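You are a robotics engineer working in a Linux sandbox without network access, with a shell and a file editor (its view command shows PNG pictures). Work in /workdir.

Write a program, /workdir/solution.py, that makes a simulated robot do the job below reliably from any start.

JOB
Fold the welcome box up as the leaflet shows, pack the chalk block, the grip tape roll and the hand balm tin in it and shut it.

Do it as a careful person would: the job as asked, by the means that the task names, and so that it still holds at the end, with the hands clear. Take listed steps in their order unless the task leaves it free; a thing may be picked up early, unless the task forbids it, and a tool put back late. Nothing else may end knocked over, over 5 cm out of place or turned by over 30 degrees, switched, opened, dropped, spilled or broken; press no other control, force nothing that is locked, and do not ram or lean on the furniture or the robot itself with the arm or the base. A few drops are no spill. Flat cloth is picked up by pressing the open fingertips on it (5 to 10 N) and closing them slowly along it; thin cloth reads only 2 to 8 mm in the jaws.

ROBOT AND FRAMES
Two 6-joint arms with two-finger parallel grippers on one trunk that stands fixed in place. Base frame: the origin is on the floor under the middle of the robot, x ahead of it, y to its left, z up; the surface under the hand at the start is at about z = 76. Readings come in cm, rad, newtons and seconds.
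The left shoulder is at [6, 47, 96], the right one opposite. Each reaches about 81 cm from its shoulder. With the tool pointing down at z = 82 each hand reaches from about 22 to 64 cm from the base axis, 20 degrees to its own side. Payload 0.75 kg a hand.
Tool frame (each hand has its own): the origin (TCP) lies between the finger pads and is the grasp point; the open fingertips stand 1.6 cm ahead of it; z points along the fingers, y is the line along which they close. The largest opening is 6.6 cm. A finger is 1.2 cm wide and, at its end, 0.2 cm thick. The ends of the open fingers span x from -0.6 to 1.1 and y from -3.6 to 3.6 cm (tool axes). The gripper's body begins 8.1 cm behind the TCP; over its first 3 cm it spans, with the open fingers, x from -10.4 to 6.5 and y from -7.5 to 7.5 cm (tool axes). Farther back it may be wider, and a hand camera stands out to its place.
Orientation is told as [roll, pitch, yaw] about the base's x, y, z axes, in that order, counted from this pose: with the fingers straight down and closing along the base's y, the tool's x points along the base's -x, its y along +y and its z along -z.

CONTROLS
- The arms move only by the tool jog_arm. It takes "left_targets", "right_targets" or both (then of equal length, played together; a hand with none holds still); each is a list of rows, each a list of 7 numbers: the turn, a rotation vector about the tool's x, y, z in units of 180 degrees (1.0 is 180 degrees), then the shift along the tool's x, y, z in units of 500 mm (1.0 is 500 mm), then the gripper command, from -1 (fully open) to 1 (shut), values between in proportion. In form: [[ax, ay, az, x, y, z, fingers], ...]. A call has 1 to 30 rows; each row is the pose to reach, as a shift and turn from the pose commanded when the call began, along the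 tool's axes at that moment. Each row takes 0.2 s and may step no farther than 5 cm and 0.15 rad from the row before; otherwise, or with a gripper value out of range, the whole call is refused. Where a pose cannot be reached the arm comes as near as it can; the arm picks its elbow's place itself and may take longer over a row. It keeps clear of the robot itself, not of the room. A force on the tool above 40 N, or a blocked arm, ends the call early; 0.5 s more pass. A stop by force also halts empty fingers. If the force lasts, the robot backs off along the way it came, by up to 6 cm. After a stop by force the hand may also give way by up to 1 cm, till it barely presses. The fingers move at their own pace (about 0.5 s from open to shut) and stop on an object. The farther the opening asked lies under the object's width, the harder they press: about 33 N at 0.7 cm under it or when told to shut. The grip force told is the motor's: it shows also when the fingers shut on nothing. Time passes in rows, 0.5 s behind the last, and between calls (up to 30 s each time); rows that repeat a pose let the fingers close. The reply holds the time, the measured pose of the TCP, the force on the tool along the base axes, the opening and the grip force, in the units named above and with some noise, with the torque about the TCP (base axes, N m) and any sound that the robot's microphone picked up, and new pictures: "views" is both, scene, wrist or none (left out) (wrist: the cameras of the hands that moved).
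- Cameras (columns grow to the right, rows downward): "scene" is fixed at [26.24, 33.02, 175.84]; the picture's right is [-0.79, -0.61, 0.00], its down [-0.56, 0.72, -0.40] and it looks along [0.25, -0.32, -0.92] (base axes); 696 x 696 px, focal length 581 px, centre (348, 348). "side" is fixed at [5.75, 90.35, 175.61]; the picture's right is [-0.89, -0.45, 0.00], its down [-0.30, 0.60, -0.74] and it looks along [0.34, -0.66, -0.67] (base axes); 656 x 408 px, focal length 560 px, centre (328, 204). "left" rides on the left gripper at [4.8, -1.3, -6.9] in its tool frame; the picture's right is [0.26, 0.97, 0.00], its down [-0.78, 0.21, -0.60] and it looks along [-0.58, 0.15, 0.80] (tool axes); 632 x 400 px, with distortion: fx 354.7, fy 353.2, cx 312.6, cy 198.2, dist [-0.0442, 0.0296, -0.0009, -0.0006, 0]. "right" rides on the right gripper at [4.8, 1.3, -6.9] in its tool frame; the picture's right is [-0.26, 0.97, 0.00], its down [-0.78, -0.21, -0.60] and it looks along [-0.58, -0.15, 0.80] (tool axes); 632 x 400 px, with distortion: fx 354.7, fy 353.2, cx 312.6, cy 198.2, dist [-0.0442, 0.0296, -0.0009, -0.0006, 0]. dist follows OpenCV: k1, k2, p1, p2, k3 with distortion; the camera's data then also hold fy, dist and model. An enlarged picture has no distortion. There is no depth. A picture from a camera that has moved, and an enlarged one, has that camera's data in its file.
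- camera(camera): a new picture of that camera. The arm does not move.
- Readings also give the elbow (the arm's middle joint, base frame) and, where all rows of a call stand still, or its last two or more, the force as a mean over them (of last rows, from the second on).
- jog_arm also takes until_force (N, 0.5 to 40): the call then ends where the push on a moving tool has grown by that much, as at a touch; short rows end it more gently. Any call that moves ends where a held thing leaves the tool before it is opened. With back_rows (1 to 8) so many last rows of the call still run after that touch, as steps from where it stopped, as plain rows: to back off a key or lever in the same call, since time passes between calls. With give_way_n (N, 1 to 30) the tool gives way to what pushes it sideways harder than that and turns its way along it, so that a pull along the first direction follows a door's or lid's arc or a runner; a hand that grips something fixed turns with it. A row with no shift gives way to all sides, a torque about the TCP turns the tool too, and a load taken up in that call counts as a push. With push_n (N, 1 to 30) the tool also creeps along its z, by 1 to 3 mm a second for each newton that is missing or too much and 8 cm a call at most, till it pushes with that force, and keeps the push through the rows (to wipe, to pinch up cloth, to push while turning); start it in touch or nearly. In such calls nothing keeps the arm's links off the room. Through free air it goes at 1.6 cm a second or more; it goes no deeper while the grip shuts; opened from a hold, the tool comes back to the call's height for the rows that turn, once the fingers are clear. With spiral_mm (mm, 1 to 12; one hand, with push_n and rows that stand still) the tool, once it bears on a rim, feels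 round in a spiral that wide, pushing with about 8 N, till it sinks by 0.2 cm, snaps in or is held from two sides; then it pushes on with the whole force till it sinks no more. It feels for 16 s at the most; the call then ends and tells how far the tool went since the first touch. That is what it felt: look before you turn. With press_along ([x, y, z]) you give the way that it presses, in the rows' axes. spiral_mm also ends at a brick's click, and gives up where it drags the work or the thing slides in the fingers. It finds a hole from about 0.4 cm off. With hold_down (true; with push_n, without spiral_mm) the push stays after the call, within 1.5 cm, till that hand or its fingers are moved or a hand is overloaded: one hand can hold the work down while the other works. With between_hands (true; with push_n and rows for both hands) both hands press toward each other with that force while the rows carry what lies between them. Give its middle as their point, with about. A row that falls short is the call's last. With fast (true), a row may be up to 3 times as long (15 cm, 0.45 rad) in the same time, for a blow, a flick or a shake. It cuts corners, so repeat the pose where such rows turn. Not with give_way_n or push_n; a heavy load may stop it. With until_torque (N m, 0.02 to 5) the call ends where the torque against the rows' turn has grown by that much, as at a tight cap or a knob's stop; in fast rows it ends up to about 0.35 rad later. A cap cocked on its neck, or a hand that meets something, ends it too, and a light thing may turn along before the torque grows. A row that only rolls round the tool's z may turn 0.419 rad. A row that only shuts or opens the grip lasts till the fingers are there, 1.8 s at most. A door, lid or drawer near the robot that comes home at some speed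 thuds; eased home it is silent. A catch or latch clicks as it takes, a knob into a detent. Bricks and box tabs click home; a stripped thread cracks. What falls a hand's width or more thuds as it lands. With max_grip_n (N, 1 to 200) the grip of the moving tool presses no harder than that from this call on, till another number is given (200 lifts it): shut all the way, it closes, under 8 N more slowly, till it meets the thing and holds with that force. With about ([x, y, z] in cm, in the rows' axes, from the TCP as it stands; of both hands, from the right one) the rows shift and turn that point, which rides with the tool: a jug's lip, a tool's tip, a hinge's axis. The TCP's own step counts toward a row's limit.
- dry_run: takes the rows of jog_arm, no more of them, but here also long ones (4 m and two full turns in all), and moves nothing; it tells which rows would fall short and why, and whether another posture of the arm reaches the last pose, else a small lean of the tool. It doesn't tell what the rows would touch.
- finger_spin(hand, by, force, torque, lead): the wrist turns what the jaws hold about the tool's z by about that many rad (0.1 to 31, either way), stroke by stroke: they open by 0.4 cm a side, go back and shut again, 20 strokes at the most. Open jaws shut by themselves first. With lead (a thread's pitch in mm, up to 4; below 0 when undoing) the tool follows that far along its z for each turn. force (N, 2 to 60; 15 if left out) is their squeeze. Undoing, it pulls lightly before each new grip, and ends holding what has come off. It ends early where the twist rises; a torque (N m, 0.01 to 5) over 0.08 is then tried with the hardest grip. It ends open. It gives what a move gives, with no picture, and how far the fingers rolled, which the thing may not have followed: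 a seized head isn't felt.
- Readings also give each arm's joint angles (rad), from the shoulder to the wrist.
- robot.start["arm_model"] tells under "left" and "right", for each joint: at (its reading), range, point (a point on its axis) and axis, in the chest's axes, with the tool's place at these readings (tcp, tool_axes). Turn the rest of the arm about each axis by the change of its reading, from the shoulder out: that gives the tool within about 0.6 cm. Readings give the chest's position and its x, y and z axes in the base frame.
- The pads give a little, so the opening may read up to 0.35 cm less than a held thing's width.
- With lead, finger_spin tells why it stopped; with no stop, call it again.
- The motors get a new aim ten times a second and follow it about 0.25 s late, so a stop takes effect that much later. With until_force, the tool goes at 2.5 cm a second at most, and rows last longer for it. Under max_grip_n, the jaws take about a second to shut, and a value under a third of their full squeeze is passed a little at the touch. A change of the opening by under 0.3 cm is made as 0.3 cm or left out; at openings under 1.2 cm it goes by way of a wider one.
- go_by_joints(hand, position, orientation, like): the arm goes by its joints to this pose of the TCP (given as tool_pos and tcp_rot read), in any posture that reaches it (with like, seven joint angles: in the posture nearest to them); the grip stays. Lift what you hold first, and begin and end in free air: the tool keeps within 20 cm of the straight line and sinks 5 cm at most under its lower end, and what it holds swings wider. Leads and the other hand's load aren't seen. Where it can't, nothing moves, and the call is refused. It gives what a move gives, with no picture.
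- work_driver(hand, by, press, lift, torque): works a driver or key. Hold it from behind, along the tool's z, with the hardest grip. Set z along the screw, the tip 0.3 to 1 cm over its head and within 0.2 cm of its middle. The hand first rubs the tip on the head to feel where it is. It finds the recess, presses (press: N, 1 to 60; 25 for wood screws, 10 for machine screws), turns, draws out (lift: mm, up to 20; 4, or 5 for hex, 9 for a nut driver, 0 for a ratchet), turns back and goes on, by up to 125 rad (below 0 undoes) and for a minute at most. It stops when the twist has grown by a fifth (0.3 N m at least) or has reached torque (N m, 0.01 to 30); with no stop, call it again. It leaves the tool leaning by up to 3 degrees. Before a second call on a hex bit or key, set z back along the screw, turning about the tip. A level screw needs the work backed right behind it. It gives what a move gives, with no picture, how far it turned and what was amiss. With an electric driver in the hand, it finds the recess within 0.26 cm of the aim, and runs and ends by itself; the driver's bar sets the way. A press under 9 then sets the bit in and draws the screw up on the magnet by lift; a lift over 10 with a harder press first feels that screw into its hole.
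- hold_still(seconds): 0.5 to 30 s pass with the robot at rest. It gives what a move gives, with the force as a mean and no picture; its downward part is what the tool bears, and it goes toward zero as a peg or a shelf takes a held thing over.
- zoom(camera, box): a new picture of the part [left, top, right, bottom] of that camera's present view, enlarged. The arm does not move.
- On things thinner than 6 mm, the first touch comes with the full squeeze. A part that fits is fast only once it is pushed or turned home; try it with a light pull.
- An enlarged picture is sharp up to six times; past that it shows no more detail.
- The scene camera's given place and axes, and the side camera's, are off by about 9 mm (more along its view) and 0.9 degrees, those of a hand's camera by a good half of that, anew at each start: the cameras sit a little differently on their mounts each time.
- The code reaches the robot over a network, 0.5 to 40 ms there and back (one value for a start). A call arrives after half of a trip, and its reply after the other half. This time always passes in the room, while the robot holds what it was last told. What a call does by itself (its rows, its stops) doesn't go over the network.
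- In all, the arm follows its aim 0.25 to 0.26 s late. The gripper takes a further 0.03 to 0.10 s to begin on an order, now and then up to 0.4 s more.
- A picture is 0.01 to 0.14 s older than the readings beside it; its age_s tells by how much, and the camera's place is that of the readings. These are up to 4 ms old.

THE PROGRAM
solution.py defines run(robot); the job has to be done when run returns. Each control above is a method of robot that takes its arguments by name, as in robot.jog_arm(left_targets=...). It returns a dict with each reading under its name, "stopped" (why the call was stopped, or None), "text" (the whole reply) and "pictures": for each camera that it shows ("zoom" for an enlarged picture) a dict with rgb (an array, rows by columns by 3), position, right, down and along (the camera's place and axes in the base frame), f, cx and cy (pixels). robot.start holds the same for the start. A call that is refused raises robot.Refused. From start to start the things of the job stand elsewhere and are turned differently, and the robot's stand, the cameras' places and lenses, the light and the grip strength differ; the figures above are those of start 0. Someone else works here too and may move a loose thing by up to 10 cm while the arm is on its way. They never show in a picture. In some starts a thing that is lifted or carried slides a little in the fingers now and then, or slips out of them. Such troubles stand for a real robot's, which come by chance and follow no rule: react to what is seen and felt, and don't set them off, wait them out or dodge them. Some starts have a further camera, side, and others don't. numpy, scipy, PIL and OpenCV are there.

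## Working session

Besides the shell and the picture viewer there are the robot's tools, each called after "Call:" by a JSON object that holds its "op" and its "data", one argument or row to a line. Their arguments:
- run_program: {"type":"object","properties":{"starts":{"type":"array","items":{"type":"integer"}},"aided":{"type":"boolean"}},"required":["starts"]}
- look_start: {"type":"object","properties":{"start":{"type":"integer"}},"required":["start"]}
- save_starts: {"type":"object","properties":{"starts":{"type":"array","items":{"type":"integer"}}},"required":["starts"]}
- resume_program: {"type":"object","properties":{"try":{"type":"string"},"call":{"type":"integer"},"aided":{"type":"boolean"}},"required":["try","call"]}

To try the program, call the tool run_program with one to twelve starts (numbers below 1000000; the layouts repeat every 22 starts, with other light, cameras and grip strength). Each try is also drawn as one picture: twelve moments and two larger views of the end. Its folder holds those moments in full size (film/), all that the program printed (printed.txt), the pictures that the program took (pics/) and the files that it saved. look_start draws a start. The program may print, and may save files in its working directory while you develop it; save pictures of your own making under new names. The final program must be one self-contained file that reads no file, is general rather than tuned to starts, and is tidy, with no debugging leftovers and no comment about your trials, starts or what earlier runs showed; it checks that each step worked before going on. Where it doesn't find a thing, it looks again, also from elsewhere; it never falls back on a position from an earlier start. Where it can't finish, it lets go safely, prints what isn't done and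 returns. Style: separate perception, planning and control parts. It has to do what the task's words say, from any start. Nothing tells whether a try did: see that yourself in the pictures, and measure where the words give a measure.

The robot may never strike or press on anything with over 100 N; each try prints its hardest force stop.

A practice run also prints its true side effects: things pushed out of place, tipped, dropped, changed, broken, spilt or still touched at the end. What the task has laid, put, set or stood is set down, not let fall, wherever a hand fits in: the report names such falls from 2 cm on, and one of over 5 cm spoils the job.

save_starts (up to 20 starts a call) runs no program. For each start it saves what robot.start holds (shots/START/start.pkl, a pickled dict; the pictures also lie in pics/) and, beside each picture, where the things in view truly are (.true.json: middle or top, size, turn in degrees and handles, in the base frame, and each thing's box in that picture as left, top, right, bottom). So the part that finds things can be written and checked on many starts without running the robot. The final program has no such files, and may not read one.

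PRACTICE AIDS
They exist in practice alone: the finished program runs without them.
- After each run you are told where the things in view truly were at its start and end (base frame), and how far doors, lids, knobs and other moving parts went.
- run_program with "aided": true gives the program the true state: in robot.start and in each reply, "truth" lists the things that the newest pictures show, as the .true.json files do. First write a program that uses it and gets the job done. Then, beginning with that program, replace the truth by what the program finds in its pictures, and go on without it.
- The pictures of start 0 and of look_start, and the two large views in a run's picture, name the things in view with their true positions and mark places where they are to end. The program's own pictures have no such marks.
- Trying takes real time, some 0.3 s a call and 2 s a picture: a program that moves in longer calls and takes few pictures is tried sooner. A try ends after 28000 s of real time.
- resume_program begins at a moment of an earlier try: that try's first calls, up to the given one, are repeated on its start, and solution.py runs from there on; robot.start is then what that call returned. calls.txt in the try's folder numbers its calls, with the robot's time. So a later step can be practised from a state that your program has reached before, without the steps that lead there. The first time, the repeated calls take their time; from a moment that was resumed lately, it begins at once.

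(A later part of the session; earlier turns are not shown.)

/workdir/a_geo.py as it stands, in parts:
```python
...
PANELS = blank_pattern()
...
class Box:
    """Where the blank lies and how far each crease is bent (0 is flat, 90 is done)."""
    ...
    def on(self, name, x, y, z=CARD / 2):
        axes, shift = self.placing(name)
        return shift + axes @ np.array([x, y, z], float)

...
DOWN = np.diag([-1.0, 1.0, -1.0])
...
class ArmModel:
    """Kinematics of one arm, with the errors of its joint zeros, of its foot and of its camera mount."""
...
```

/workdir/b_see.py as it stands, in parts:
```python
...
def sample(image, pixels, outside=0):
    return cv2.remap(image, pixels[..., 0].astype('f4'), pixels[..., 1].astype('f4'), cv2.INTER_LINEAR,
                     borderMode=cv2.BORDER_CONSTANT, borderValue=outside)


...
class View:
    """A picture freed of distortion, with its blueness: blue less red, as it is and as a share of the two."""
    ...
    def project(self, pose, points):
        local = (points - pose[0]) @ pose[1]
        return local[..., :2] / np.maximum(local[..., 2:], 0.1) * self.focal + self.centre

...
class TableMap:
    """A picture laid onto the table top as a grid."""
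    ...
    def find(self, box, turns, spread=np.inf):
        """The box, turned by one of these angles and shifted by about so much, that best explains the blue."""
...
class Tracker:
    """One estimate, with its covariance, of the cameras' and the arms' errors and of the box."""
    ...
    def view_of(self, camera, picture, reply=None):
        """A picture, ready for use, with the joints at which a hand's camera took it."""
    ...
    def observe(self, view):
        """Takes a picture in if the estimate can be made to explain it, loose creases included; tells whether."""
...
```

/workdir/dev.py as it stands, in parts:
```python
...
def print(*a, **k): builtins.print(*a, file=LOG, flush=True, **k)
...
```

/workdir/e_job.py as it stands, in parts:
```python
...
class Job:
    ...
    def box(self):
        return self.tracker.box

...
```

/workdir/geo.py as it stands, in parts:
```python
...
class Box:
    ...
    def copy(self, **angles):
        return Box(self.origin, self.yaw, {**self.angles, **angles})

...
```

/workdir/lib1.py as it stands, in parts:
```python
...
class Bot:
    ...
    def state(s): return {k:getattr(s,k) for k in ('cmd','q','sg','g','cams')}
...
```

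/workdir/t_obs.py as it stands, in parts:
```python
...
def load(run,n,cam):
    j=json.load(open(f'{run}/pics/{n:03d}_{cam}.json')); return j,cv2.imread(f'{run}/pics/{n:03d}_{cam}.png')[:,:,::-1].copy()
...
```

```bash
cd /workdir && cat e_job.py dev.py e.py mk.py lg.sh sub.py
```

```text
# ----------------------------------------------------------------------------------------------
# Control: the job
# ----------------------------------------------------------------------------------------------

class Job:
    def __init__(self, robot):
        self.robot = robot
        self.left, self.right = Hand(robot, 'left'), Hand(robot, 'right')
        self.tracker = None

    @property
    def box(self):
        return self.tracker.box

    def park(self):
        for hand, place in ((self.left, (30, 62, 104)), (self.right, (30, -55, 106))):
            hand.place_by_joints(np.array(place, float), about(UP, 25 * -hand.model.side) @ DOWN)

    def look(self, hand, pose=None, height=TABLE + 9):
        """Takes a picture with a hand's camera, from a pose if one is given; tells whether the box was made out."""
        if pose is not None:
            hand.travel(pose, height, wait=1)
        picture = self.robot.camera(camera=hand.name)['pictures'][hand.name]
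        return self.tracker.observe(hand.name, picture, hand.reply)

    def survey(self):
        self.park()
        picture = self.robot.camera(camera='scene')['pictures']['scene']
        box, share = find_blank(TableMap(picture, picture_pose(picture)))
        self.tracker = Tracker({'left': self.left.model, 'right': self.right.model}, box)
        self.tracker.observe('scene', picture)

    def calibrate(self):
        target = self.box.at(0, 3)
        for twist, lean, roll in ((0, 10, 0), (-90, 5, 30), (-90, 5, -30), (0, -15, 0), (90, 5, -30), (90, 5, 30), (0, 30, 0)):
            pose = view_from(self.left.model, target, twist, 24, lean, roll)
            if pose:
                self.look(self.left, pose, TABLE + 12)

    def facing(self, name, plan, along=0.0):
        """The jaws for a flap, turned whichever way round suits the plan."""
        choices = [Jaws(self.box, name, facing, along) for facing in (1, -1)]
        plans = [plan(jaws) for jaws in choices]
        return choices[plans.index(easiest(self.left.model, plans))].facing

    def pinch_up(self, name, width, top, facing, press=8.0, along=0.0):
        hand = self.left
        self.look(hand, Jaws(self.box, name, facing, along).middle(width - 3, 7, 90, OPEN))
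        jaws = Jaws(self.box, name, facing, along)
        steps = pinch_setting(jaws, width, press)
        hand.follow(steps[:1], pace=2)
        hand.follow(steps[1:], pace=0.4, wait=2)
        steps = pinch_roll(jaws, width, hand.gap - 0.1, top, press)
        hand.follow(steps)
        last = steps[-1]
        hand.follow([last.using(force=np.zeros(3)), last.shifted(UP * 1.0), last.shifted(UP * 3.5)])
        self.tracker.expect(self.box.bent({name: top - 30}), 0.5, 2, {name: 12})
        return self.look(hand, jaws.middle(1.0, 8, 90, OPEN))

    def stand_up(self, name, width, facing):
        hand = self.left
        jaws = Jaws(self.box, name, facing)
        steps = scoop(jaws, width, self.box.angles[name])
        hand.follow(steps[:2], pace=1.5)
        hand.follow(steps[2:], pace=0.4)
        hand.follow([hand.meant.using(1.0)] * 2 + [jaws.along_flap(90, 0.8, 1.0), jaws.along_flap(90, 0.8, 0.0)], pace=0.5, wait=3)

    def crease(self, name, facing, top, rest):
        hand = self.left
        jaws = Jaws(self.box, name, facing)
        hand.follow([jaws.along_flap(a, 0.8, 0.0) for a in np.linspace(90, top, 6)], wait=2)
        self.note('top')
        hand.follow([jaws.along_flap(a, 0.8, 0.0) for a in np.linspace(top, rest, 6)])

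    def let_go(self, name, facing, rest):
        hand = self.left
        jaws = Jaws(self.box, name, facing)
        hand.follow([hand.meant.using(3.0)] * 3 + [jaws.along_flap(rest, 6, 3.0)])
        self.tracker.expect(self.box.bent({name: rest}), 0.5, 2, {name: 10})
        return self.look(hand, jaws.middle(-1.0, 9, 90, OPEN))

    def note(self, what):
        pass


# ---------------- development harness ----------------
import pickle, base64, zlib
np.set_printoptions(precision=2, suppress=True, linewidth=200)
TRUE = {'left side': 'left side', 'right side': 'right side', 'front wall': 'front', 'wall top': 'top', 'inner wall': 'inner',
        'back wall': 'back', 'lid': 'lid', 'lid flap': 'flap', 'left lid wing': 'left wing', 'right lid wing': 'right wing'}
SHORT = {n: (''.join(w[0] for w in n.split()) if ' ' in n else n) for n in FLAPS}
import builtins
LOG = open('log.txt', 'w')
def print(*a, **k): builtins.print(*a, file=LOG, flush=True, **k)
class Spy:
    def __init__(s, robot, n=0):
        s.t = 0; s.r, s.start, s.Refused, s.n, s.last, s.log = robot, robot.start, robot.Refused, n, robot.start, []
    def __getattr__(s, k):
        f = getattr(s.r, k)
        def call(**kw):
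            r = s.last = f(**kw); s.n += 1; s.t = r.get('t', s.t)
            for l in r['text'].split('\n'):
                if not l.startswith(('t:', 'left_', 'right_', 'chest', 'left joints allow', 'right joints allow', 'stops so far')) and l.strip() and k not in ('camera', 'zoom'): print('  >>', s.n, l[:220])
            return r
        return call
def true_angles(r):
    return {TRUE.get(t['name'][12:], t['name'][12:]): t['now'] for t in r.get('truth', []) if 'now' in t and t['name'].startswith('welcome')}
def fmt(a): return ' '.join('%s=%.0f' % (SHORT[k], v) for k, v in a.items() if abs(v) > 1.5)
_observe = Tracker.observe
def observe(self, camera, picture, reply=None):
    ok = _observe(self, camera, picture, reply); im = picture['rgb'][:, :, ::-1].copy(); r = SPY.last
    if self.drawing:
        for u, s, m in zip(*self.drawing[:3]):
            if s: cv2.circle(im, (int(u[0] + .5), int(u[1] + .5)), 1, (0, 255, 0) if m else (0, 0, 255), -1)
    cv2.imwrite('k%03d.jpg' % SPY.n, im)
    tb = [t for t in r.get('truth', []) if t['name'] == 'welcome box']
    print('%d t%.0f see %s %s %s' % (SPY.n, SPY.t, camera, 'ok' if ok else 'FAIL', np.sum(list(self.support.values()), 0)), self.state[self.POSE].round(1),
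          ' '.join('%s=%.0f%s' % (SHORT[k], v, '?' if self.doubt(k) > 3 else '') for k, v in self.box.angles.items() if abs(v) > 1.5),
          *(['| true', tb[0]['centre'][:2], tb[0]['yaw'], 'tilt%s' % tb[0]['tilt'] if tb[0]['tilt'] else ''] if tb else []), fmt(true_angles(r)))
    return ok
Tracker.observe = observe
_follow = Hand.follow
VERBOSE = [True]
def follow(self, steps, pace=1.0, wait=0, **o):
    ok = _follow(self, steps, pace, wait, **o); r = self.reply
    SPY.log.append((self.name, self.q, self.band, self.force, self.aim, self.model.read_joints(r), r[self.name + '_wrist_force'], r[self.name + '_moment']))
    if VERBOSE[0] and pace < 3: print('   %d %s lag' % (SPY.n, self.name[0]), self.lag, 'F', r[self.name + '_wrist_force'], 'w', self.gap, 'gf', self.squeeze)
    return ok
Hand.follow = follow
def note(self, what, cam='left'):
    r = SPY.camera(camera=cam); cv2.imwrite('k%03d.jpg' % SPY.n, r['pictures'][cam]['rgb'][:, :, ::-1].copy())
    tb = [t for t in r.get('truth', []) if t['name'] == 'welcome box']
    print('%d note %s' % (SPY.n, what), *([tb[0]['centre'], tb[0]['yaw'], tb[0]['tilt']] if tb else []), fmt(true_angles(r)))
Job.note = note
def tb(job, unsure=None):
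    r = SPY.camera(camera='left'); t = [t for t in r['truth'] if t['name'] == 'welcome box']
    a = true_angles(r); job.tracker.expect(job.box.bent(a), 0.7, 2, dict.fromkeys(a, 1.0))
    job.tracker.observe('left', r['pictures']['left'], job.left.reply)
def overview(job, what='', rad=20):
    c = SPY.start['pictures']['scene'] if 'scene' in SPY.start.get('pictures', {}) else job.scene0
    X = job.box.at(0, 2, 3); u = project(c, picture_pose(c), X); k = c['f'] * rad / norm(X - c['position'])
    r = SPY.zoom(camera='scene', box=[int(max(0, u[0] - k)), int(max(0, u[1] - k)), int(min(696, u[0] + k)), int(min(696, u[1] + k))])
    cv2.imwrite('k%03d.jpg' % SPY.n, r['pictures']['zoom']['rgb'][:, :, ::-1].copy())
    print('%d over %s' % (SPY.n, what), fmt(true_angles(r)))
def save(job, tag):
    keep = [(o, o.robot) for o in (job, job.left, job.right)]
    for o, _ in keep: o.robot = None
    reps = job.left.reply, job.right.reply
    for h in (job.left, job.right): h.reply = {k: v for k, v in h.reply.items() if k not in ('pictures', 'truth')}
    job.tracker.drawing = None
    def plain(o): return {k: v for k, v in o.__dict__.items() if k not in ('model', 'models', 'left', 'right', 'tracker', 'robot')}
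    pickle.dump([plain(o) for o in (job, job.left, job.right, job.left.model, job.right.model, job.tracker)], open('s%03d.pkl' % SPY.n, 'wb'))
    for o, r in keep: o.robot = r
    job.left.reply, job.right.reply = reps
    print('== SAVED', SPY.n, tag)
def begin(robot):
    global SPY
    SPY = Spy(robot, globals().get('RESUME_AT', 0))
    if 'RESUME' not in globals():
        job = Job(SPY); job.scene0 = {k: v for k, v in robot.start['pictures']['scene'].items() if k != 'rgb'}; return job
    objs = [c.__new__(c) for c in (Job, Hand, Hand, ArmModel, ArmModel, Tracker)]
    for o, d in zip(objs, pickle.loads(zlib.decompress(base64.b64decode(RESUME)))): o.__dict__.update(d)
    job, l, r, lm, rm, tr = objs
    job.left, job.right, job.tracker, l.model, r.model, tr.models = l, r, tr, lm, rm, {'left': lm, 'right': rm}
    job.robot = l.robot = r.robot = SPY
    return job
def run(robot):
    job = begin(robot)
    try: trial(job)
    finally: pickle.dump(SPY.log, open('log.pkl', 'wb'))
def trial(job):
    n='left side'; W=4.31; f=job.facing(n,lambda j:pinch_roll(j,W,6.2,0,57,8)); hand=job.left
    jaws=Jaws(job.box,n,f); st=scoop(jaws,W,job.box.angles[n])
    hand.follow(st[:2],pace=1.5); hand.follow(st[2:3],pace=.3,wait=3,max_grip_n=20); job.note('scoop0')
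    for i in range(3,len(st),4):
        hand.follow(st[i:i+4],pace=.3); job.note('scoop')
    r=hand.meant.tip[2]-76.15; print('r',r)
    hand.grip(0,max_grip_n=200); job.note('gripped')
    def free(a):
        hand.follow([jaws.along_flap(x,r,0) for x in np.linspace(a,60,6)]); hand.grip(2.5); job.note('free'); hand.grip(0); hand.follow([jaws.along_flap(x,r,0) for x in np.linspace(60,90,4)])
    hand.follow([hand.meant.shifted(np.array([-3,3,0]))],pace=.5); job.tracker.expect(job.box.moved(*(job.box.origin[:2]+[-3,3]),job.box.yaw)); jaws=Jaws(job.box,n,f); job.note('dragged')
    hand.follow([jaws.along_flap(a,r,0) for a in np.linspace(90,135,8)],wait=2); job.note('top'); save(job,'top')
    def press(a,inner,z=0.4):
        B=np.array([r*cosd(a)+.15*sind(a),r*sind(a)-.15*cosd(a)]); A=np.array([-inner,z]); e=B-A
        return jaws.inner(A[0],A[1],90+atan2d(e[1],e[0]),norm(e))
    for top in (150,165,175):
        if top>150:
            g=job.box.angles[n]; print('from',g); jaws=Jaws(job.box,n,f)
            hand.follow([jaws.inner(-4.8,6,90,OPEN),jaws.inner(-4.8,.5,95,OPEN),jaws.inner(-4.8,.15,100,OPEN,force=-8*UP)],pace=1)
            hand.follow([press(a,4.8,.15).using(force=-8*UP) for a in np.linspace(90,top,10)],pace=.5,wait=2)
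        else:
            hand.follow([press(135,3.5),press(135,4.2),press(135,5)],pace=.4); job.note('trans')
            hand.follow([press(a,5) for a in np.linspace(135,top,6)],pace=.4,wait=2)
        job.note('pressed')
        hand.follow([press(a,5) for a in np.linspace(top,100,6)]+[jaws.inner(-5,.8,100,OPEN),jaws.inner(-5,6,90,OPEN)],pace=1); tb(job)
    save(job,'done'); overview(job)
# python3 mk.py [runs/NNN_startS call]  -> dev solution.py (with resume state); python3 mk.py final -> tidy solution.py
import sys,base64,zlib
src=''.join(open(f).read() for f in ('a_geo.py','b_see.py','c_plan.py','d_hand.py','e_job.py'))
if sys.argv[1:]!=['final']:
    src+=open('dev.py').read()+open('e.py').read()
    if len(sys.argv)>2: src+='\nRESUME_AT=%d\nRESUME=%r\n'%(int(sys.argv[2]),base64.b64encode(zlib.compress(open('%s/s%03d.pkl'%(sys.argv[1],int(sys.argv[2])),'rb').read())))
else: src=src.rstrip('\n')+'\n'
open('solution.py','w').write(src); compile(src,'solution.py','exec')
#!/bin/bash
# compact log view: lg.sh run [from-pattern]
sed -n "/${2:-.}/,\$p" runs/$1/log.txt | cut -c1-${3:-200} | sed 's/, /,/g; s/  */ /g; s/\[ /[/g' | paste -sd' ' | sed 's/ \([0-9]* [lr] lag\)/\n\1/g; s/ \([0-9]* t[0-9]* see\)/\n\1/g'
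def sub(f,a,b,c=1):
    s=open(f).read(); assert a in s,(f,a); open(f,'w').write(s.replace(a,b,c))
```

```bash
cd /workdir && ls v | head -80; ls runs | tail -8; ls runs/027_start0 | head -80; cat t_obs.py
```

```text
a.png
b.png
f00.png
f01.png
f02.png
f03.png
f04.png
f05.png
f06.png
f07.png
f08.png
f09.png
f10.png
f11.png
f12.png
f13.png
f14.png
f15.png
f16.png
f17.png
f18.png
f19.png
f20.png
f21.png
f22.png
m.jpg
m.png
rect.png
res15.pkl
res16.pkl
res19.pkl
t15.png
t16.png
t19.png
023_start2
024_start0
024_start15
024_start2
025_start0
025_start15
026_start0
027_start0
calls.txt
film
film.png
k046.jpg
k048.jpg
k050.jpg
k052.jpg
k054.jpg
k056.jpg
k058.jpg
k060.jpg
k062.jpg
k065.jpg
k067.jpg
k070.jpg
k072.jpg
k073.jpg
log.pkl
log.txt
pics
printed.txt
s056.pkl
s072.pkl
solution.py
# offline: replay pictures of a run through the tracker
import pickle,sys,json,time,cv2,numpy as np
exec(''.join(open(f).read() for f in ('a_geo.py','b_see.py')))
np.set_printoptions(precision=2,suppress=True,linewidth=200)
def load(run,n,cam):
    j=json.load(open(f'{run}/pics/{n:03d}_{cam}.json')); return j,cv2.imread(f'{run}/pics/{n:03d}_{cam}.png')[:,:,::-1].copy()
if __name__=='__main__': print(load('runs/025_start0',43,'left')[0])
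```

View /workdir/start0/pics/000_scene.png

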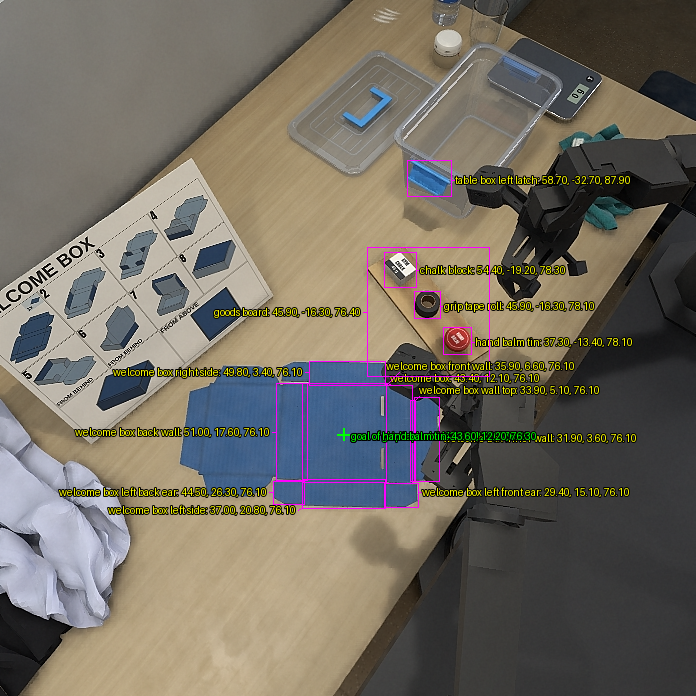

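```bash
cd /workdir && cat runs/027_start0/printed.txt | head -40; cat runs/027_start0/calls.txt | tail -32 | cut -c1-150; ls runs/027_start0/pics | tail -30; cat runs/027_start0/pics/074_left.json; ls runs
```

```text
42 70.3 s jog_arm
43 70.3 s camera
44 72.1 s jog_arm
45 73.8 s jog_arm
46 73.8 s camera
47 76.3 s jog_arm
48 76.3 s camera
49 78.7 s jog_arm
50 78.7 s camera
51 80.1 s jog_arm
52 80.1 s camera
53 82.7 s jog_arm
54 82.7 s camera
55 86.9 s jog_arm
56 86.9 s camera
57 89.7 s jog_arm
58 89.8 s camera
59 91.9 s jog_arm
60 92.0 s camera
61 95.7 s jog_arm
62 95.8 s camera
63 98.5 s jog_arm
64 102.9 s jog_arm
65 102.9 s camera
66 107.1 s jog_arm
67 107.1 s camera
68 109.8 s jog_arm
69 114.7 s jog_arm
70 114.8 s camera
71 119.3 s jog_arm
72 119.4 s camera
73 119.5 s zoom
054_left.json
054_left.png
057_left.json
057_left.png
060_left.json
060_left.png
062_left.json
062_left.png
064_left.json
064_left.png
067_left.json
067_left.png
069_left.json
069_left.png
072_left.json
072_left.png
074_left.json
074_left.png
077_left.json
077_left.png
081_left.json
081_left.png
083_left.json
083_left.png
087_left.json
087_left.png
090_left.json
090_left.png
091_zoom.json
091_zoom.png
{"position": [37.7, 12.38, 84.56], "right": [-0.7098, 0.5577, 0.4303], "down": [0.6842, 0.4006, 0.6093], "along": [0.1675, 0.7269, -0.6659], "f": 354.7, "cx": 312.6, "cy": 198.2, "fy": 353.2, "dist": [-0.0442, 0.0296, -0.0009, -0.0006, 0], "model": "radial", "age_s": 0.048}003_start15
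004_start14
005_start14
006_start14
006_start3
007_start14
008_start14
009_start14
010_start14
011_start0
012_start0
013_start0
014_start0
015_start0
016_start0
017_start0
018_start0
019_start0
020_start0
021_start15
021_start16
021_start19
022_start2
023_start2
024_start0
024_start15
024_start2
025_start0
025_start15
026_start0
027_start0
```

```bash
cd /workdir && cat t_see.py; python3 - <<'E'
import pickle
d=pickle.load(open('shots/0/start.pkl','rb')); print(d.keys()); print({k:(v if k!='rgb' else v.shape) for k,v in d['pictures']['left'].items()})
E
ls shots/0/pics; python3 -c "
import json
for t in json.load(open('/workdir/shots/0/pics/000_scene.true.json')) if True else []: print(t)" | cut -c1-250 | head -40
```

```text
exec(open('a_geo.py').read()+open('b_see.py').read())
import pickle,sys,time
np.set_printoptions(precision=2,suppress=True,linewidth=170)
def draw(tr,pic,name):
    im=pic['rgb'][:,:,::-1].copy()
    if tr.drawing:
        px,shown,met,hid=tr.drawing
        cv2.drawContours(im,cv2.findContours(hid,cv2.RETR_LIST,cv2.CHAIN_APPROX_SIMPLE)[0],-1,(0,255,255),1)
        for u,s,m in zip(px,shown,met):
            if s: cv2.circle(im,(int(u[0]+.5),int(u[1]+.5)),1,(0,255,0) if m else (0,0,255),-1)
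    cv2.imwrite(name,im)
if __name__=='__main__':
  for st in (15,16,19):
    start=pickle.load(open(f'shots/{st}/start.pkl','rb')); out,c,yaw=pickle.load(open(f'runs/021_start{st}/d.pkl','rb'))
    models={h:ArmModel(h,start) for h in ('left','right')}; tr=Tracker(models,Box(c[0]+1,c[1]-1,yaw+2)); t=time.time()
    for i,o in enumerate(out):
        rep={'left_tool_pos':o['tcp'][0],'left_tcp_rot':Rotation.from_matrix(o['tcp'][1]@DOWN).as_euler('xyz'),'left_joint angles':np.insert(o['q'],2,0),'left_grip_width':6.6}
        ok=tr.observe('left',o['pic'],rep); draw(tr,o['pic'],f'v/f{i:02d}.png'); e=models['left'].error
        if i in (0,3,5,9,21) or not ok: print(st,i,ok,np.sum(list(tr.support.values()),0),np.degrees(e[:6]),e[8].round(2),np.degrees(e[9:11]),e[12:15],np.degrees(e[15:]),tr.state[tr.POSE]-[c[0],c[1],yaw])
    print((time.time()-t)/len(out))
dict_keys(['stopped', 'text', 't', 'left_tool_pos', 'left_tcp_rot', 'left_wrist_force', 'left_moment', 'left_grip_width', 'left_gripper_force', 'left_joint angles', 'left_elbow', 'right_tool_pos', 'right_tcp_rot', 'right_wrist_force', 'right_moment', 'right_grip_width', 'right_gripper_force', 'right_joint angles', 'right_elbow', 'chest position', 'chest axes', 'pictures', 'arm_model'])
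{'position': array([ 21.57,  10.92, 114.68]), 'right': array([-0.2571,  0.9664,  0.0086]), 'down': array([0.7781, 0.2018, 0.5948]), 'along': array([ 0.5731,  0.1597, -0.8037]), 'f': 354.7, 'cx': 312.6, 'cy': 198.2, 'fy': 353.2, 'dist': array([-0.0442,  0.0296, -0.0009, -0.0006,  0.    ]), 'model': 'radial', 'age_s': 0.037, 'rgb': (400, 632, 3)}
000_left.json
000_left.png
000_left.true.json
000_right.json
000_right.png
000_right.true.json
000_scene.json
000_scene.png
000_scene.true.json
000_side.json
000_side.png
000_side.true.json
time_s
things
```

```bash
cd /workdir && cat > t_see.py <<'E'
exec(open('a_geo.py').read()+open('b_see.py').read())
import pickle,sys,time,json
np.set_printoptions(precision=2,suppress=True,linewidth=170)
def draw(tr,view,name):
    im=view.rgb[:,:,::-1].copy()
    cv2.drawContours(im,cv2.findContours(view.hidden,cv2.RETR_LIST,cv2.CHAIN_APPROX_SIMPLE)[0],-1,(0,255,255),1)
    for u,s,m in zip(*tr.drawing):
        if s: cv2.circle(im,(int(u[0]+.5),int(u[1]+.5)),1,(0,255,0) if m else (0,0,255),-1)
    cv2.imwrite(name,im)
if __name__=='__main__':
  for st in (15,16,19):
    start=pickle.load(open(f'shots/{st}/start.pkl','rb')); out,c,yaw=pickle.load(open(f'runs/021_start{st}/d.pkl','rb'))
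    models={h:ArmModel(h,start) for h in ('left','right')}; tr=Tracker(models,Box(c[0]+1,c[1]-1,yaw+2)); t=time.time()
    for i,o in enumerate(out):
        rep={'left_tool_pos':o['tcp'][0],'left_tcp_rot':Rotation.from_matrix(o['tcp'][1]@DOWN).as_euler('xyz'),'left_joint angles':np.insert(o['q'],2,0),'left_grip_width':6.6}
        v=tr.view_of('left',o['pic'],rep); ok=tr.observe(v); draw(tr,v,f'v/f{i:02d}.png'); e=models['left'].error
        if i in (0,3,5,9,21) or not ok: print(st,i,ok,np.sum(list(tr.support.values()),0),np.degrees(e[:6]),e[8].round(2),np.degrees(e[9:11]),e[12:15],np.degrees(e[15:]),tr.state[tr.POSE]-[c[0],c[1],yaw])
    print((time.time()-t)/len(out))
E
python3 t_see.py; python3 - <<'E'
import json
for t in json.load(open('/workdir/shots/0/pics/000_scene.true.json'))['things']: print(str(t)[:230])
E
```

```text
15 0 True [229 253] [-0.27 -0.64 -0.53  0.15 -0.69  0.79] 0.05 [ 0.03 -0.01] [-0.02 -0.01 -0.12] [-0.02  0.03 -0.  ] [ 0.99 -0.59 -0.69]
15 3 True [169 180] [-0.3  -0.25  0.6   0.79 -1.66  0.71] 0.11 [ 0.07 -0.09] [ 0.66  0.03 -0.83] [-0.16  0.5   0.34] [ 0.35  0.03 -0.37]
15 5 True [201 224] [-0.27 -0.1   0.48  0.75 -1.67  0.61] 0.17 [ 0.11 -0.07] [ 0.74 -0.09 -0.78] [-0.25  0.49  0.34] [ 0.23 -0.01 -0.52]
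15 9 True [140 168] [-0.15 -0.18  0.54  0.76 -1.67  0.62] 0.14 [ 0.15 -0.07] [ 0.74 -0.05 -0.75] [-0.28  0.48  0.32] [ 0.2  -0.09 -0.59]
15 21 True [164 175] [-0.05 -0.24  0.56  0.74 -1.65  0.61] 0.08 [ 0.14 -0.05] [ 0.72 -0.03 -0.8 ] [-0.23  0.48  0.29] [ 0.16 -0.15 -0.69]
0.10676679827950218
16 0 True [203 231] [ 0.46  0.13 -0.07 -5.15  0.94  0.22] 0.02 [ 0.08 -0.  ] [-0.1  -0.02 -0.05] [0.06 0.07 0.05] [0.49 0.94 0.56]
16 3 True [203 209] [ 0.48  0.07  0.08 -4.77  0.72  0.49] -0.06 [ 0.32 -0.06] [ 0.1  -0.12 -0.14] [0.23 0.06 0.04] [0.34 0.97 1.04]
16 5 True [134 159] [ 0.45  0.04  0.08 -4.8   0.71  0.6 ] -0.1 [ 0.35 -0.08] [ 0.08 -0.26 -0.17] [0.23 0.02 0.  ] [0.27 0.91 1.16]
16 9 True [164 189] [ 0.49  0.07  0.03 -4.78  0.72  0.57] -0.11 [ 0.42 -0.18] [ 0.13 -0.22 -0.15] [ 0.24 -0.06 -0.07] [0.25 0.92 1.15]
16 21 True [108 142] [ 0.51  0.09  0.   -4.8   0.72  0.58] -0.11 [ 0.44 -0.15] [ 0.14 -0.22 -0.14] [ 0.24 -0.06 -0.07] [0.25 0.9  1.12]
0.10509396635967752
19 0 True [182 200] [-0.34  0.09 -0.12 -1.56  0.83  0.87] 0.03 [0.05 0.02] [-0.07  0.03 -0.07] [ 0.05  0.04 -0.  ] [-0.13 -0.11  0.06]
19 3 True [196 200] [-0.31  0.22  0.09 -0.99  1.11  0.74] 0.05 [ 0.2  -0.12] [ 0.29  0.04 -0.09] [-0.39  0.42  0.27] [-0.51  0.13  0.22]
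19 5 True [163 177] [-0.17  0.24  0.17 -0.96  1.05  0.84] 0.13 [ 0.11 -0.23] [ 0.25  0.37 -0.12] [-0.25  0.47  0.25] [-0.29  0.25  0.23]
19 9 True [161 180] [-0.21  0.4   0.18 -0.95  0.91  0.88] 0.29 [ 0.16 -0.47] [ 0.32  0.37 -0.07] [-0.16  0.33  0.16] [-0.35  0.32  0.32]
19 21 True [171 184] [-0.28  0.44  0.21 -0.96  0.85  0.89] 0.38 [ 0.08 -0.48] [ 0.32  0.36 -0.05] [-0.12  0.36  0.17] [-0.33  0.39  0.41]
0.103998267132303
{'name': 'welcome box', 'centre': [43.4, 12.1, 76.1], 'size': [17.3, 14.3, 0.3], 'yaw': -54.0, 'tilt': 0, 'foot_top_z': [76.0, 76.3], 'box': [302, 383, 386, 482]}
{'name': 'chalk block', 'centre': [54.4, -19.2, 78.3], 'size': [5.0, 4.0, 2.8], 'yaw': 165.0, 'tilt': 0, 'foot_top_z': [76.9, 79.7], 'box': [384, 252, 416, 287]}
{'name': 'welcome box inside', 'top': [43.6, 12.2, 76.3], 'size': [14.6, 10.6], 'yaw': -54.0}
{'name': 'grip tape roll', 'centre': [45.9, -16.3, 78.1], 'size': [4.5, 4.6, 2.5], 'yaw': 161.0, 'tilt': 0, 'foot_top_z': [76.9, 79.4], 'box': [414, 291, 440, 318]}
{'name': 'hand balm tin', 'centre': [37.3, -13.4, 78.1], 'size': [4.7, 4.7, 2.4], 'yaw': 161.0, 'tilt': 0, 'foot_top_z': [76.9, 79.3], 'box': [443, 327, 471, 354]}
{'name': 'welcome box left front ear', 'centre': [29.4, 15.1, 76.1], 'handles': [[28.2, 13.2, 76.1]], 'moves': 'turns', 'axis': [-0.59, 0.81, 0.0], 'pivot': [31.5, 16.8, 76.1], 'now': -0.0, 'shut_open': [90.0, 0.0], 'box': [384, 4
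{'name': 'welcome box inner wall', 'centre': [31.9, 3.6, 76.1], 'handles': [[30.9, 2.9, 76.1]], 'moves': 'turns', 'axis': [-0.59, 0.81, 0.0], 'pivot': [33.6, 4.9, 76.1], 'now': 0.0, 'shut_open': [90.0, 0.0], 'box': [414, 397, 439,
{'name': 'welcome box wall top', 'centre': [33.9, 5.1, 76.1], 'moves': 'turns', 'axis': [-0.59, 0.81, 0.0], 'pivot': [34.2, 5.3, 76.1], 'now': 0.0, 'shut_open': [90.0, 0.0], 'box': [410, 400, 415, 481]}
{'name': 'goods board', 'centre': [45.9, -16.3, 76.4], 'size': [27.0, 9.0, 0.9], 'yaw': 161.0, 'tilt': 0, 'foot_top_z': [76.0, 76.9], 'box': [367, 247, 489, 376]}
{'name': 'welcome box front wall', 'centre': [35.9, 6.6, 76.1], 'moves': 'turns', 'axis': [-0.59, 0.81, 0.0], 'pivot': [37.7, 7.8, 76.1], 'now': -0.0, 'shut_open': [90.0, 0.0], 'box': [386, 385, 412, 483]}
{'name': 'welcome box right front ear', 'centre': [42.1, -2.3, 76.1], 'handles': [[40.2, -3.2, 76.1]], 'moves': 'turns', 'axis': [-0.59, 0.81, 0.0], 'pivot': [44.4, -0.7, 76.1], 'now': -0.0, 'shut_open': [90.0, 0.0]}
{'name': 'welcome box left side', 'centre': [37.0, 20.8, 76.1], 'moves': 'turns', 'axis': [0.81, 0.59, 0.0], 'pivot': [38.3, 19.1, 76.1], 'now': 0.0, 'shut_open': [90.0, 0.0], 'box': [302, 479, 385, 508]}
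{'name': 'table box left latch', 'centre': [58.7, -32.7, 87.9], 'handles': [[58.7, -32.8, 87.1]], 'moves': 'turns', 'axis': [-1.0, -0.02, 0.0], 'pivot': [58.7, -33.4, 89.8], 'now': 148.0, 'shut_open': [0.0, 150.0], 'box': [407, 16
{'name': 'welcome box right side', 'centre': [49.8, 3.4, 76.1], 'moves': 'turns', 'axis': [-0.81, -0.59, 0.0], 'pivot': [48.6, 5.1, 76.1], 'now': -0.0, 'shut_open': [90.0, 0.0], 'box': [309, 361, 385, 385]}
{'name': 'welcome box left back ear', 'centre': [44.5, 26.3, 76.1], 'handles': [[46.5, 26.6, 76.1]], 'moves': 'turns', 'axis': [0.59, -0.81, 0.0], 'pivot': [42.5, 24.9, 76.1], 'now': 0.0, 'shut_open': [90.0, 0.0], 'box': [273, 481
{'name': 'welcome box back wall', 'centre': [51.0, 17.6, 76.1], 'moves': 'turns', 'axis': [0.59, -0.81, 0.0], 'pivot': [49.2, 16.3, 76.1], 'now': -0.0, 'shut_open': [90.0, 0.0], 'box': [276, 383, 307, 480]}
```

```bash
cd /workdir && cat > t_find.py <<'E'
exec(open('t_see.py').read().split("if __name__")[0])
for st in range(22):
    start=pickle.load(open(f'shots/{st}/start.pkl','rb')); T=[t for t in json.load(open(f'shots/{st}/pics/000_scene.true.json'))['things'] if t['name']=='welcome box']
    t=time.time(); v=View(start['pictures']['scene']); box=TableMap(v,v.given).find(Box(45,20,0),np.arange(-180,180,4.)); t1=time.time()-t
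    models={h:ArmModel(h,start) for h in ('left','right')}; tr=Tracker(models,box); v=tr.view_of('scene',start['pictures']['scene']); ok=tr.observe(v)
    print(st,box.origin[:2],box.yaw,ok,np.sum(list(tr.support.values()),0),tr.state[tr.POSE],T and (T[0]['centre'],T[0]['yaw']),round(t1,2))
E
python3 t_find.py; ls pics | head; ls runs/003_start15/pics | head
```

```text
0 [44. 11.] -52.0 True [281 345] [ 43.7   11.83 -53.61] ([43.4, 12.1, 76.1], -54.0) 0.41
1 [50. 20.] -28.0 True [310 348] [ 50.54  19.76 -27.61] ([50.7, 19.2, 76.1], -27.0) 0.36
2 [49.  21.5] 0.0 True [348 353] [48.57 22.41  0.99] ([50.2, 23.1, 76.1], 0.0) 0.35
3 [43. 36.] -128.0 True [313 340] [  44.56   37.31 -128.59] ([44.9, 35.8, 76.1], -129.0) 0.35
4 [50.5 20. ] -16.0 True [347 350] [ 50.55  20.32 -17.74] ([50.2, 19.1, 76.1], -17.0) 0.34
5 [41.5 15. ] -92.0 True [273 352] [ 39.59  15.9  -91.41] ([41.8, 18.2, 76.1], -91.0) 0.36
6 [42.5 15.5] -56.0 True [317 343] [ 41.62  14.93 -56.07] ([41.4, 14.4, 76.1], -57.0) 0.34
7 [43. 16.] -88.0 True [339 350] [ 43.02  16.95 -88.88] ([42.4, 16.7, 76.1], -89.0) 0.34
8 [43. 23.] -80.0 True [326 348] [ 43.77  22.17 -78.49] ([44.1, 22.2, 76.1], -78.0) 0.35
9 [57. 29.] -24.0 True [314 334] [ 58.45  28.94 -22.06] ([56.7, 30.2, 76.1], -22.0) 0.36
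10 [47.5 17. ] -28.0 True [279 335] [ 48.08  17.36 -27.62] ([47.2, 18.2, 76.1], -27.0) 0.4
11 [45.  15.5] 32.0 True [336 346] [45.19 15.75 32.75] ([44.6, 14.9, 76.1], 33.0) 0.38
12 [50.5 24.5] -36.0 True [276 339] [ 50.15  24.32 -35.39] ([48.8, 24.9, 76.1], -34.0) 0.38
13 [50.5 19. ] 0.0 True [288 339] [50.64 18.19 -0.94] ([49.8, 17.1, 76.1], -2.0) 0.34
14 [41.5 10. ] 16.0 True [342 342] [42.36  9.74 15.64] ([43.1, 10.0, 76.1], 15.0) 0.32
15 [50. 22.] -20.0 True [275 355] [ 48.56  21.23 -18.9 ] ([48.0, 20.6, 76.1], -19.0) 0.35
16 [41.5 15. ] -8.0 True [293 345] [42.63 13.94 -8.05] ([43.0, 14.1, 76.1], -8.0) 0.34
17 [44.5 15. ] -36.0 True [283 348] [ 44.04  14.99 -34.55] ([43.9, 15.6, 76.1], -34.0) 0.33
18 [45.5 17. ] -52.0 True [306 344] [ 45.49  16.84 -51.15] ([44.4, 18.2, 76.1], -51.0) 0.34
19 [40. 23.] 32.0 True [256 337] [40.73 21.68 31.95] ([41.3, 20.6, 76.1], 33.0) 0.33
20 [53.5 20. ] 28.0 True [302 342] [51.93 20.67 28.93] ([51.0, 20.0, 76.1], 30.0) 0.33
21 [43.5 25. ] -88.0 True [301 341] [ 42.33  25.4  -89.29] ([43.2, 25.0, 76.1], -89.0) 0.34
000_left.json
000_left.png
000_right.json
000_right.png
000_scene.json
000_scene.png
000_side.json
000_side.png
001_zoom.json
001_zoom.png
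```

```bash
cd /workdir && ls pics; python3 -c "
import cv2
for f in ['v/rect.png','pics/001_zoom.png']:
    im=cv2.imread(f); print(f, None if im is None else im.shape)"
```

```text
v/rect.png (2000, 1280, 3)
pics/001_zoom.png None[ WARN:0@0.071] global loadsave.cpp:275 findDecoder imread_('pics/001_zoom.png'): can't open/read file: check file path/integrity
```

View /workdir/v/rect.png

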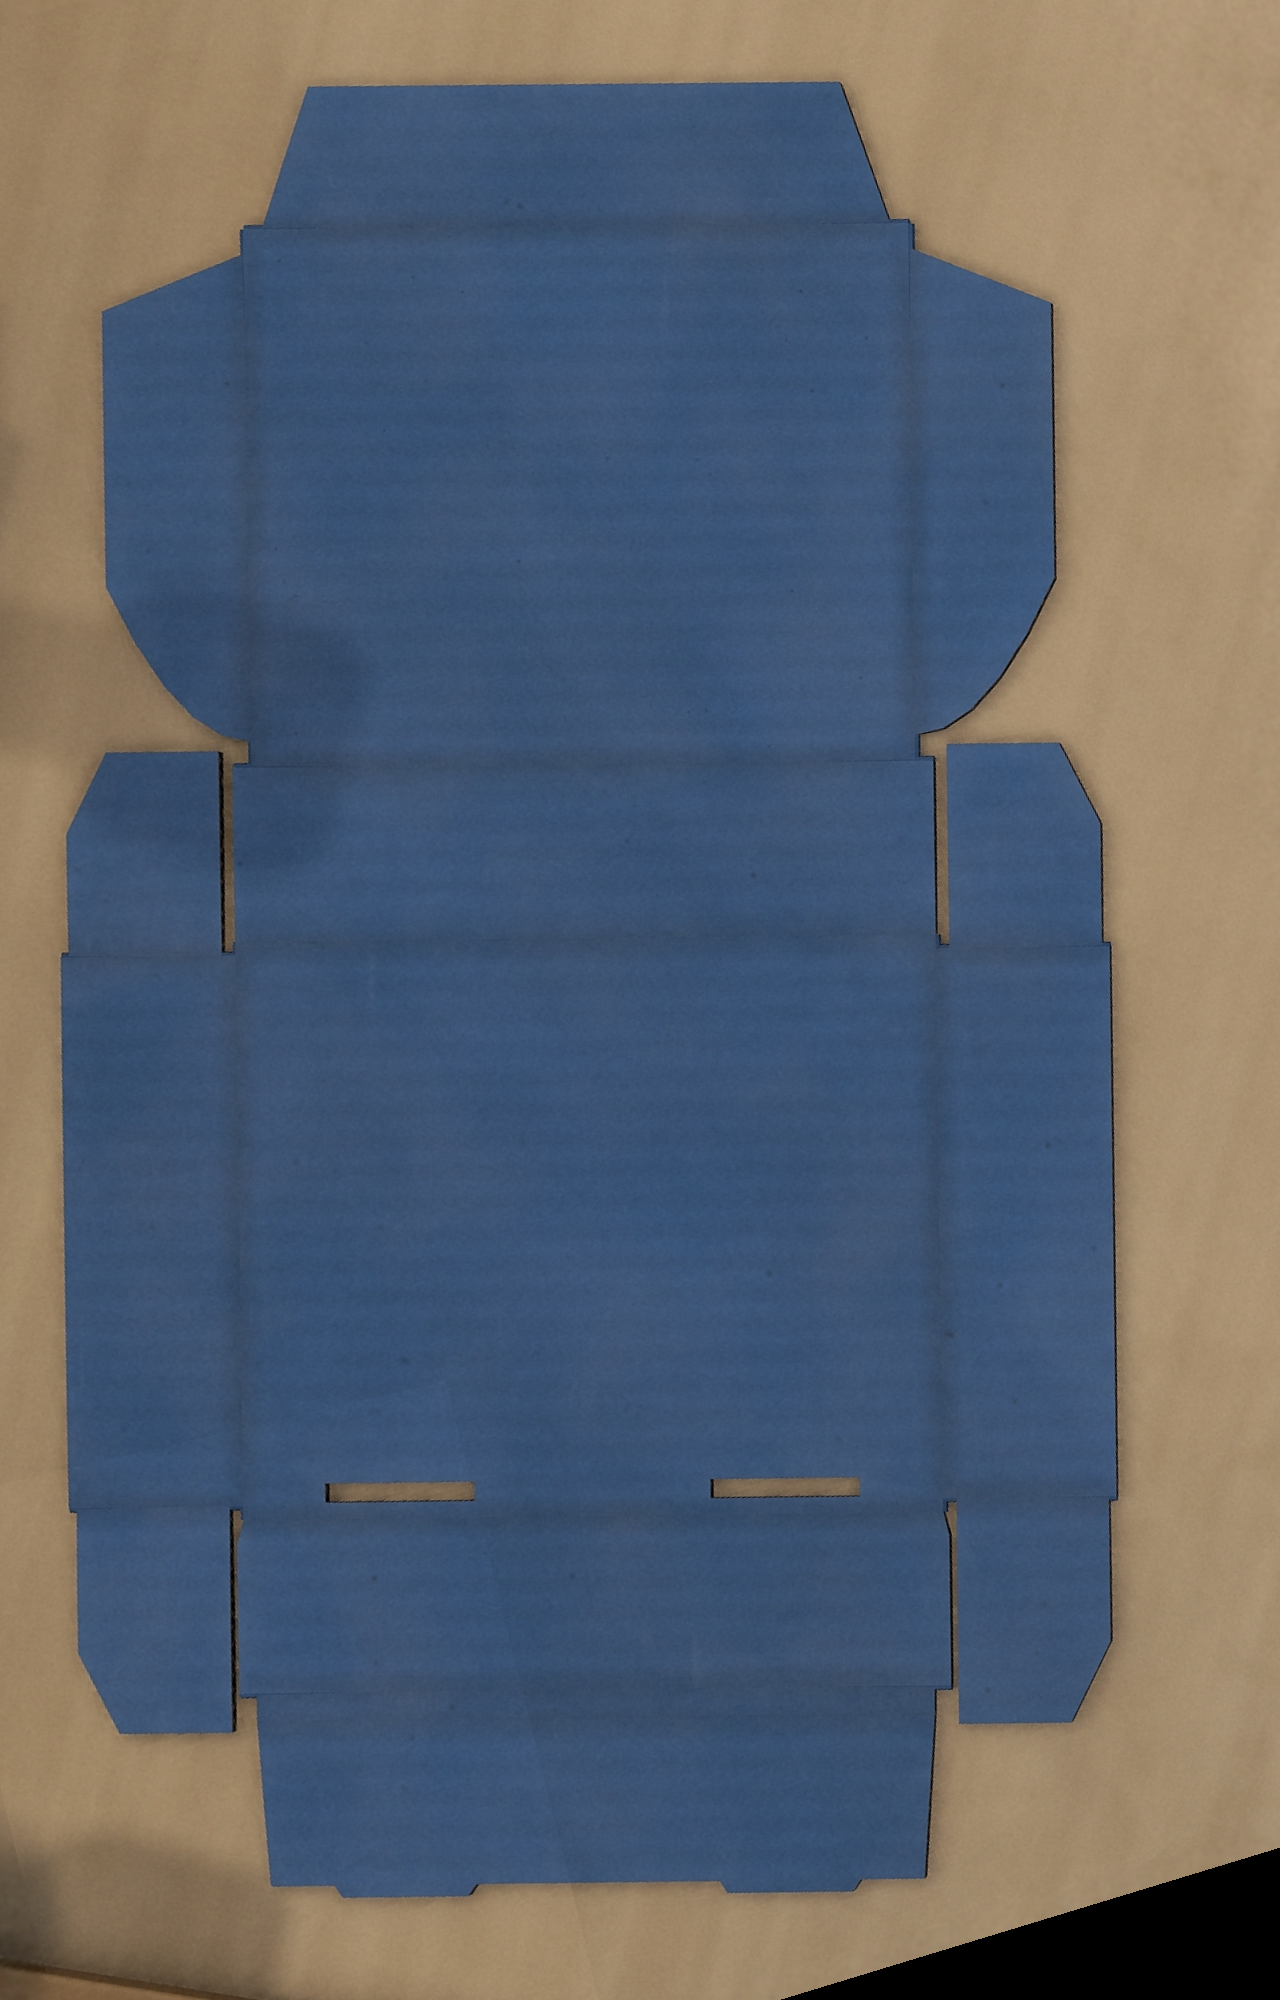

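```bash
cd /workdir && cat > top.py <<'E'
exec(open('a_geo.py').read()+open('b_see.py').read())
import pickle,sys
ims=[]
for st in range(22):
    start=pickle.load(open(f'shots/{st}/start.pkl','rb')); v=View(start['pictures']['scene'])
    X=np.stack(np.meshgrid(np.arange(85,10,-.3),np.arange(75,-35,-.3),indexing='ij'),-1); P=np.dstack([X,np.full(X.shape[:2],76.)])
    im=sample(v.rgb,v.project(v.given,P))[:,:,::-1].copy()
    b=Box(42,32,0)
    for n in PANELS:
        c=np.array([b.on(n,x,y)[:2] for x,y in PANELS[n][3]]); cv2.polylines(im,[np.int32(np.c_[(75-c[:,1])/.3,(85-c[:,0])/.3])],True,(0,255,0),1)
    cv2.putText(im,str(st),(5,22),0,.8,(0,255,255),2); ims.append(im)
ims+=[ims[0]*0]*3
cv2.imwrite('v/m.jpg',np.vstack([np.hstack(ims[i:i+5]) for i in range(0,25,5)]))
E
python3 top.py
```

```text
(no output)
```

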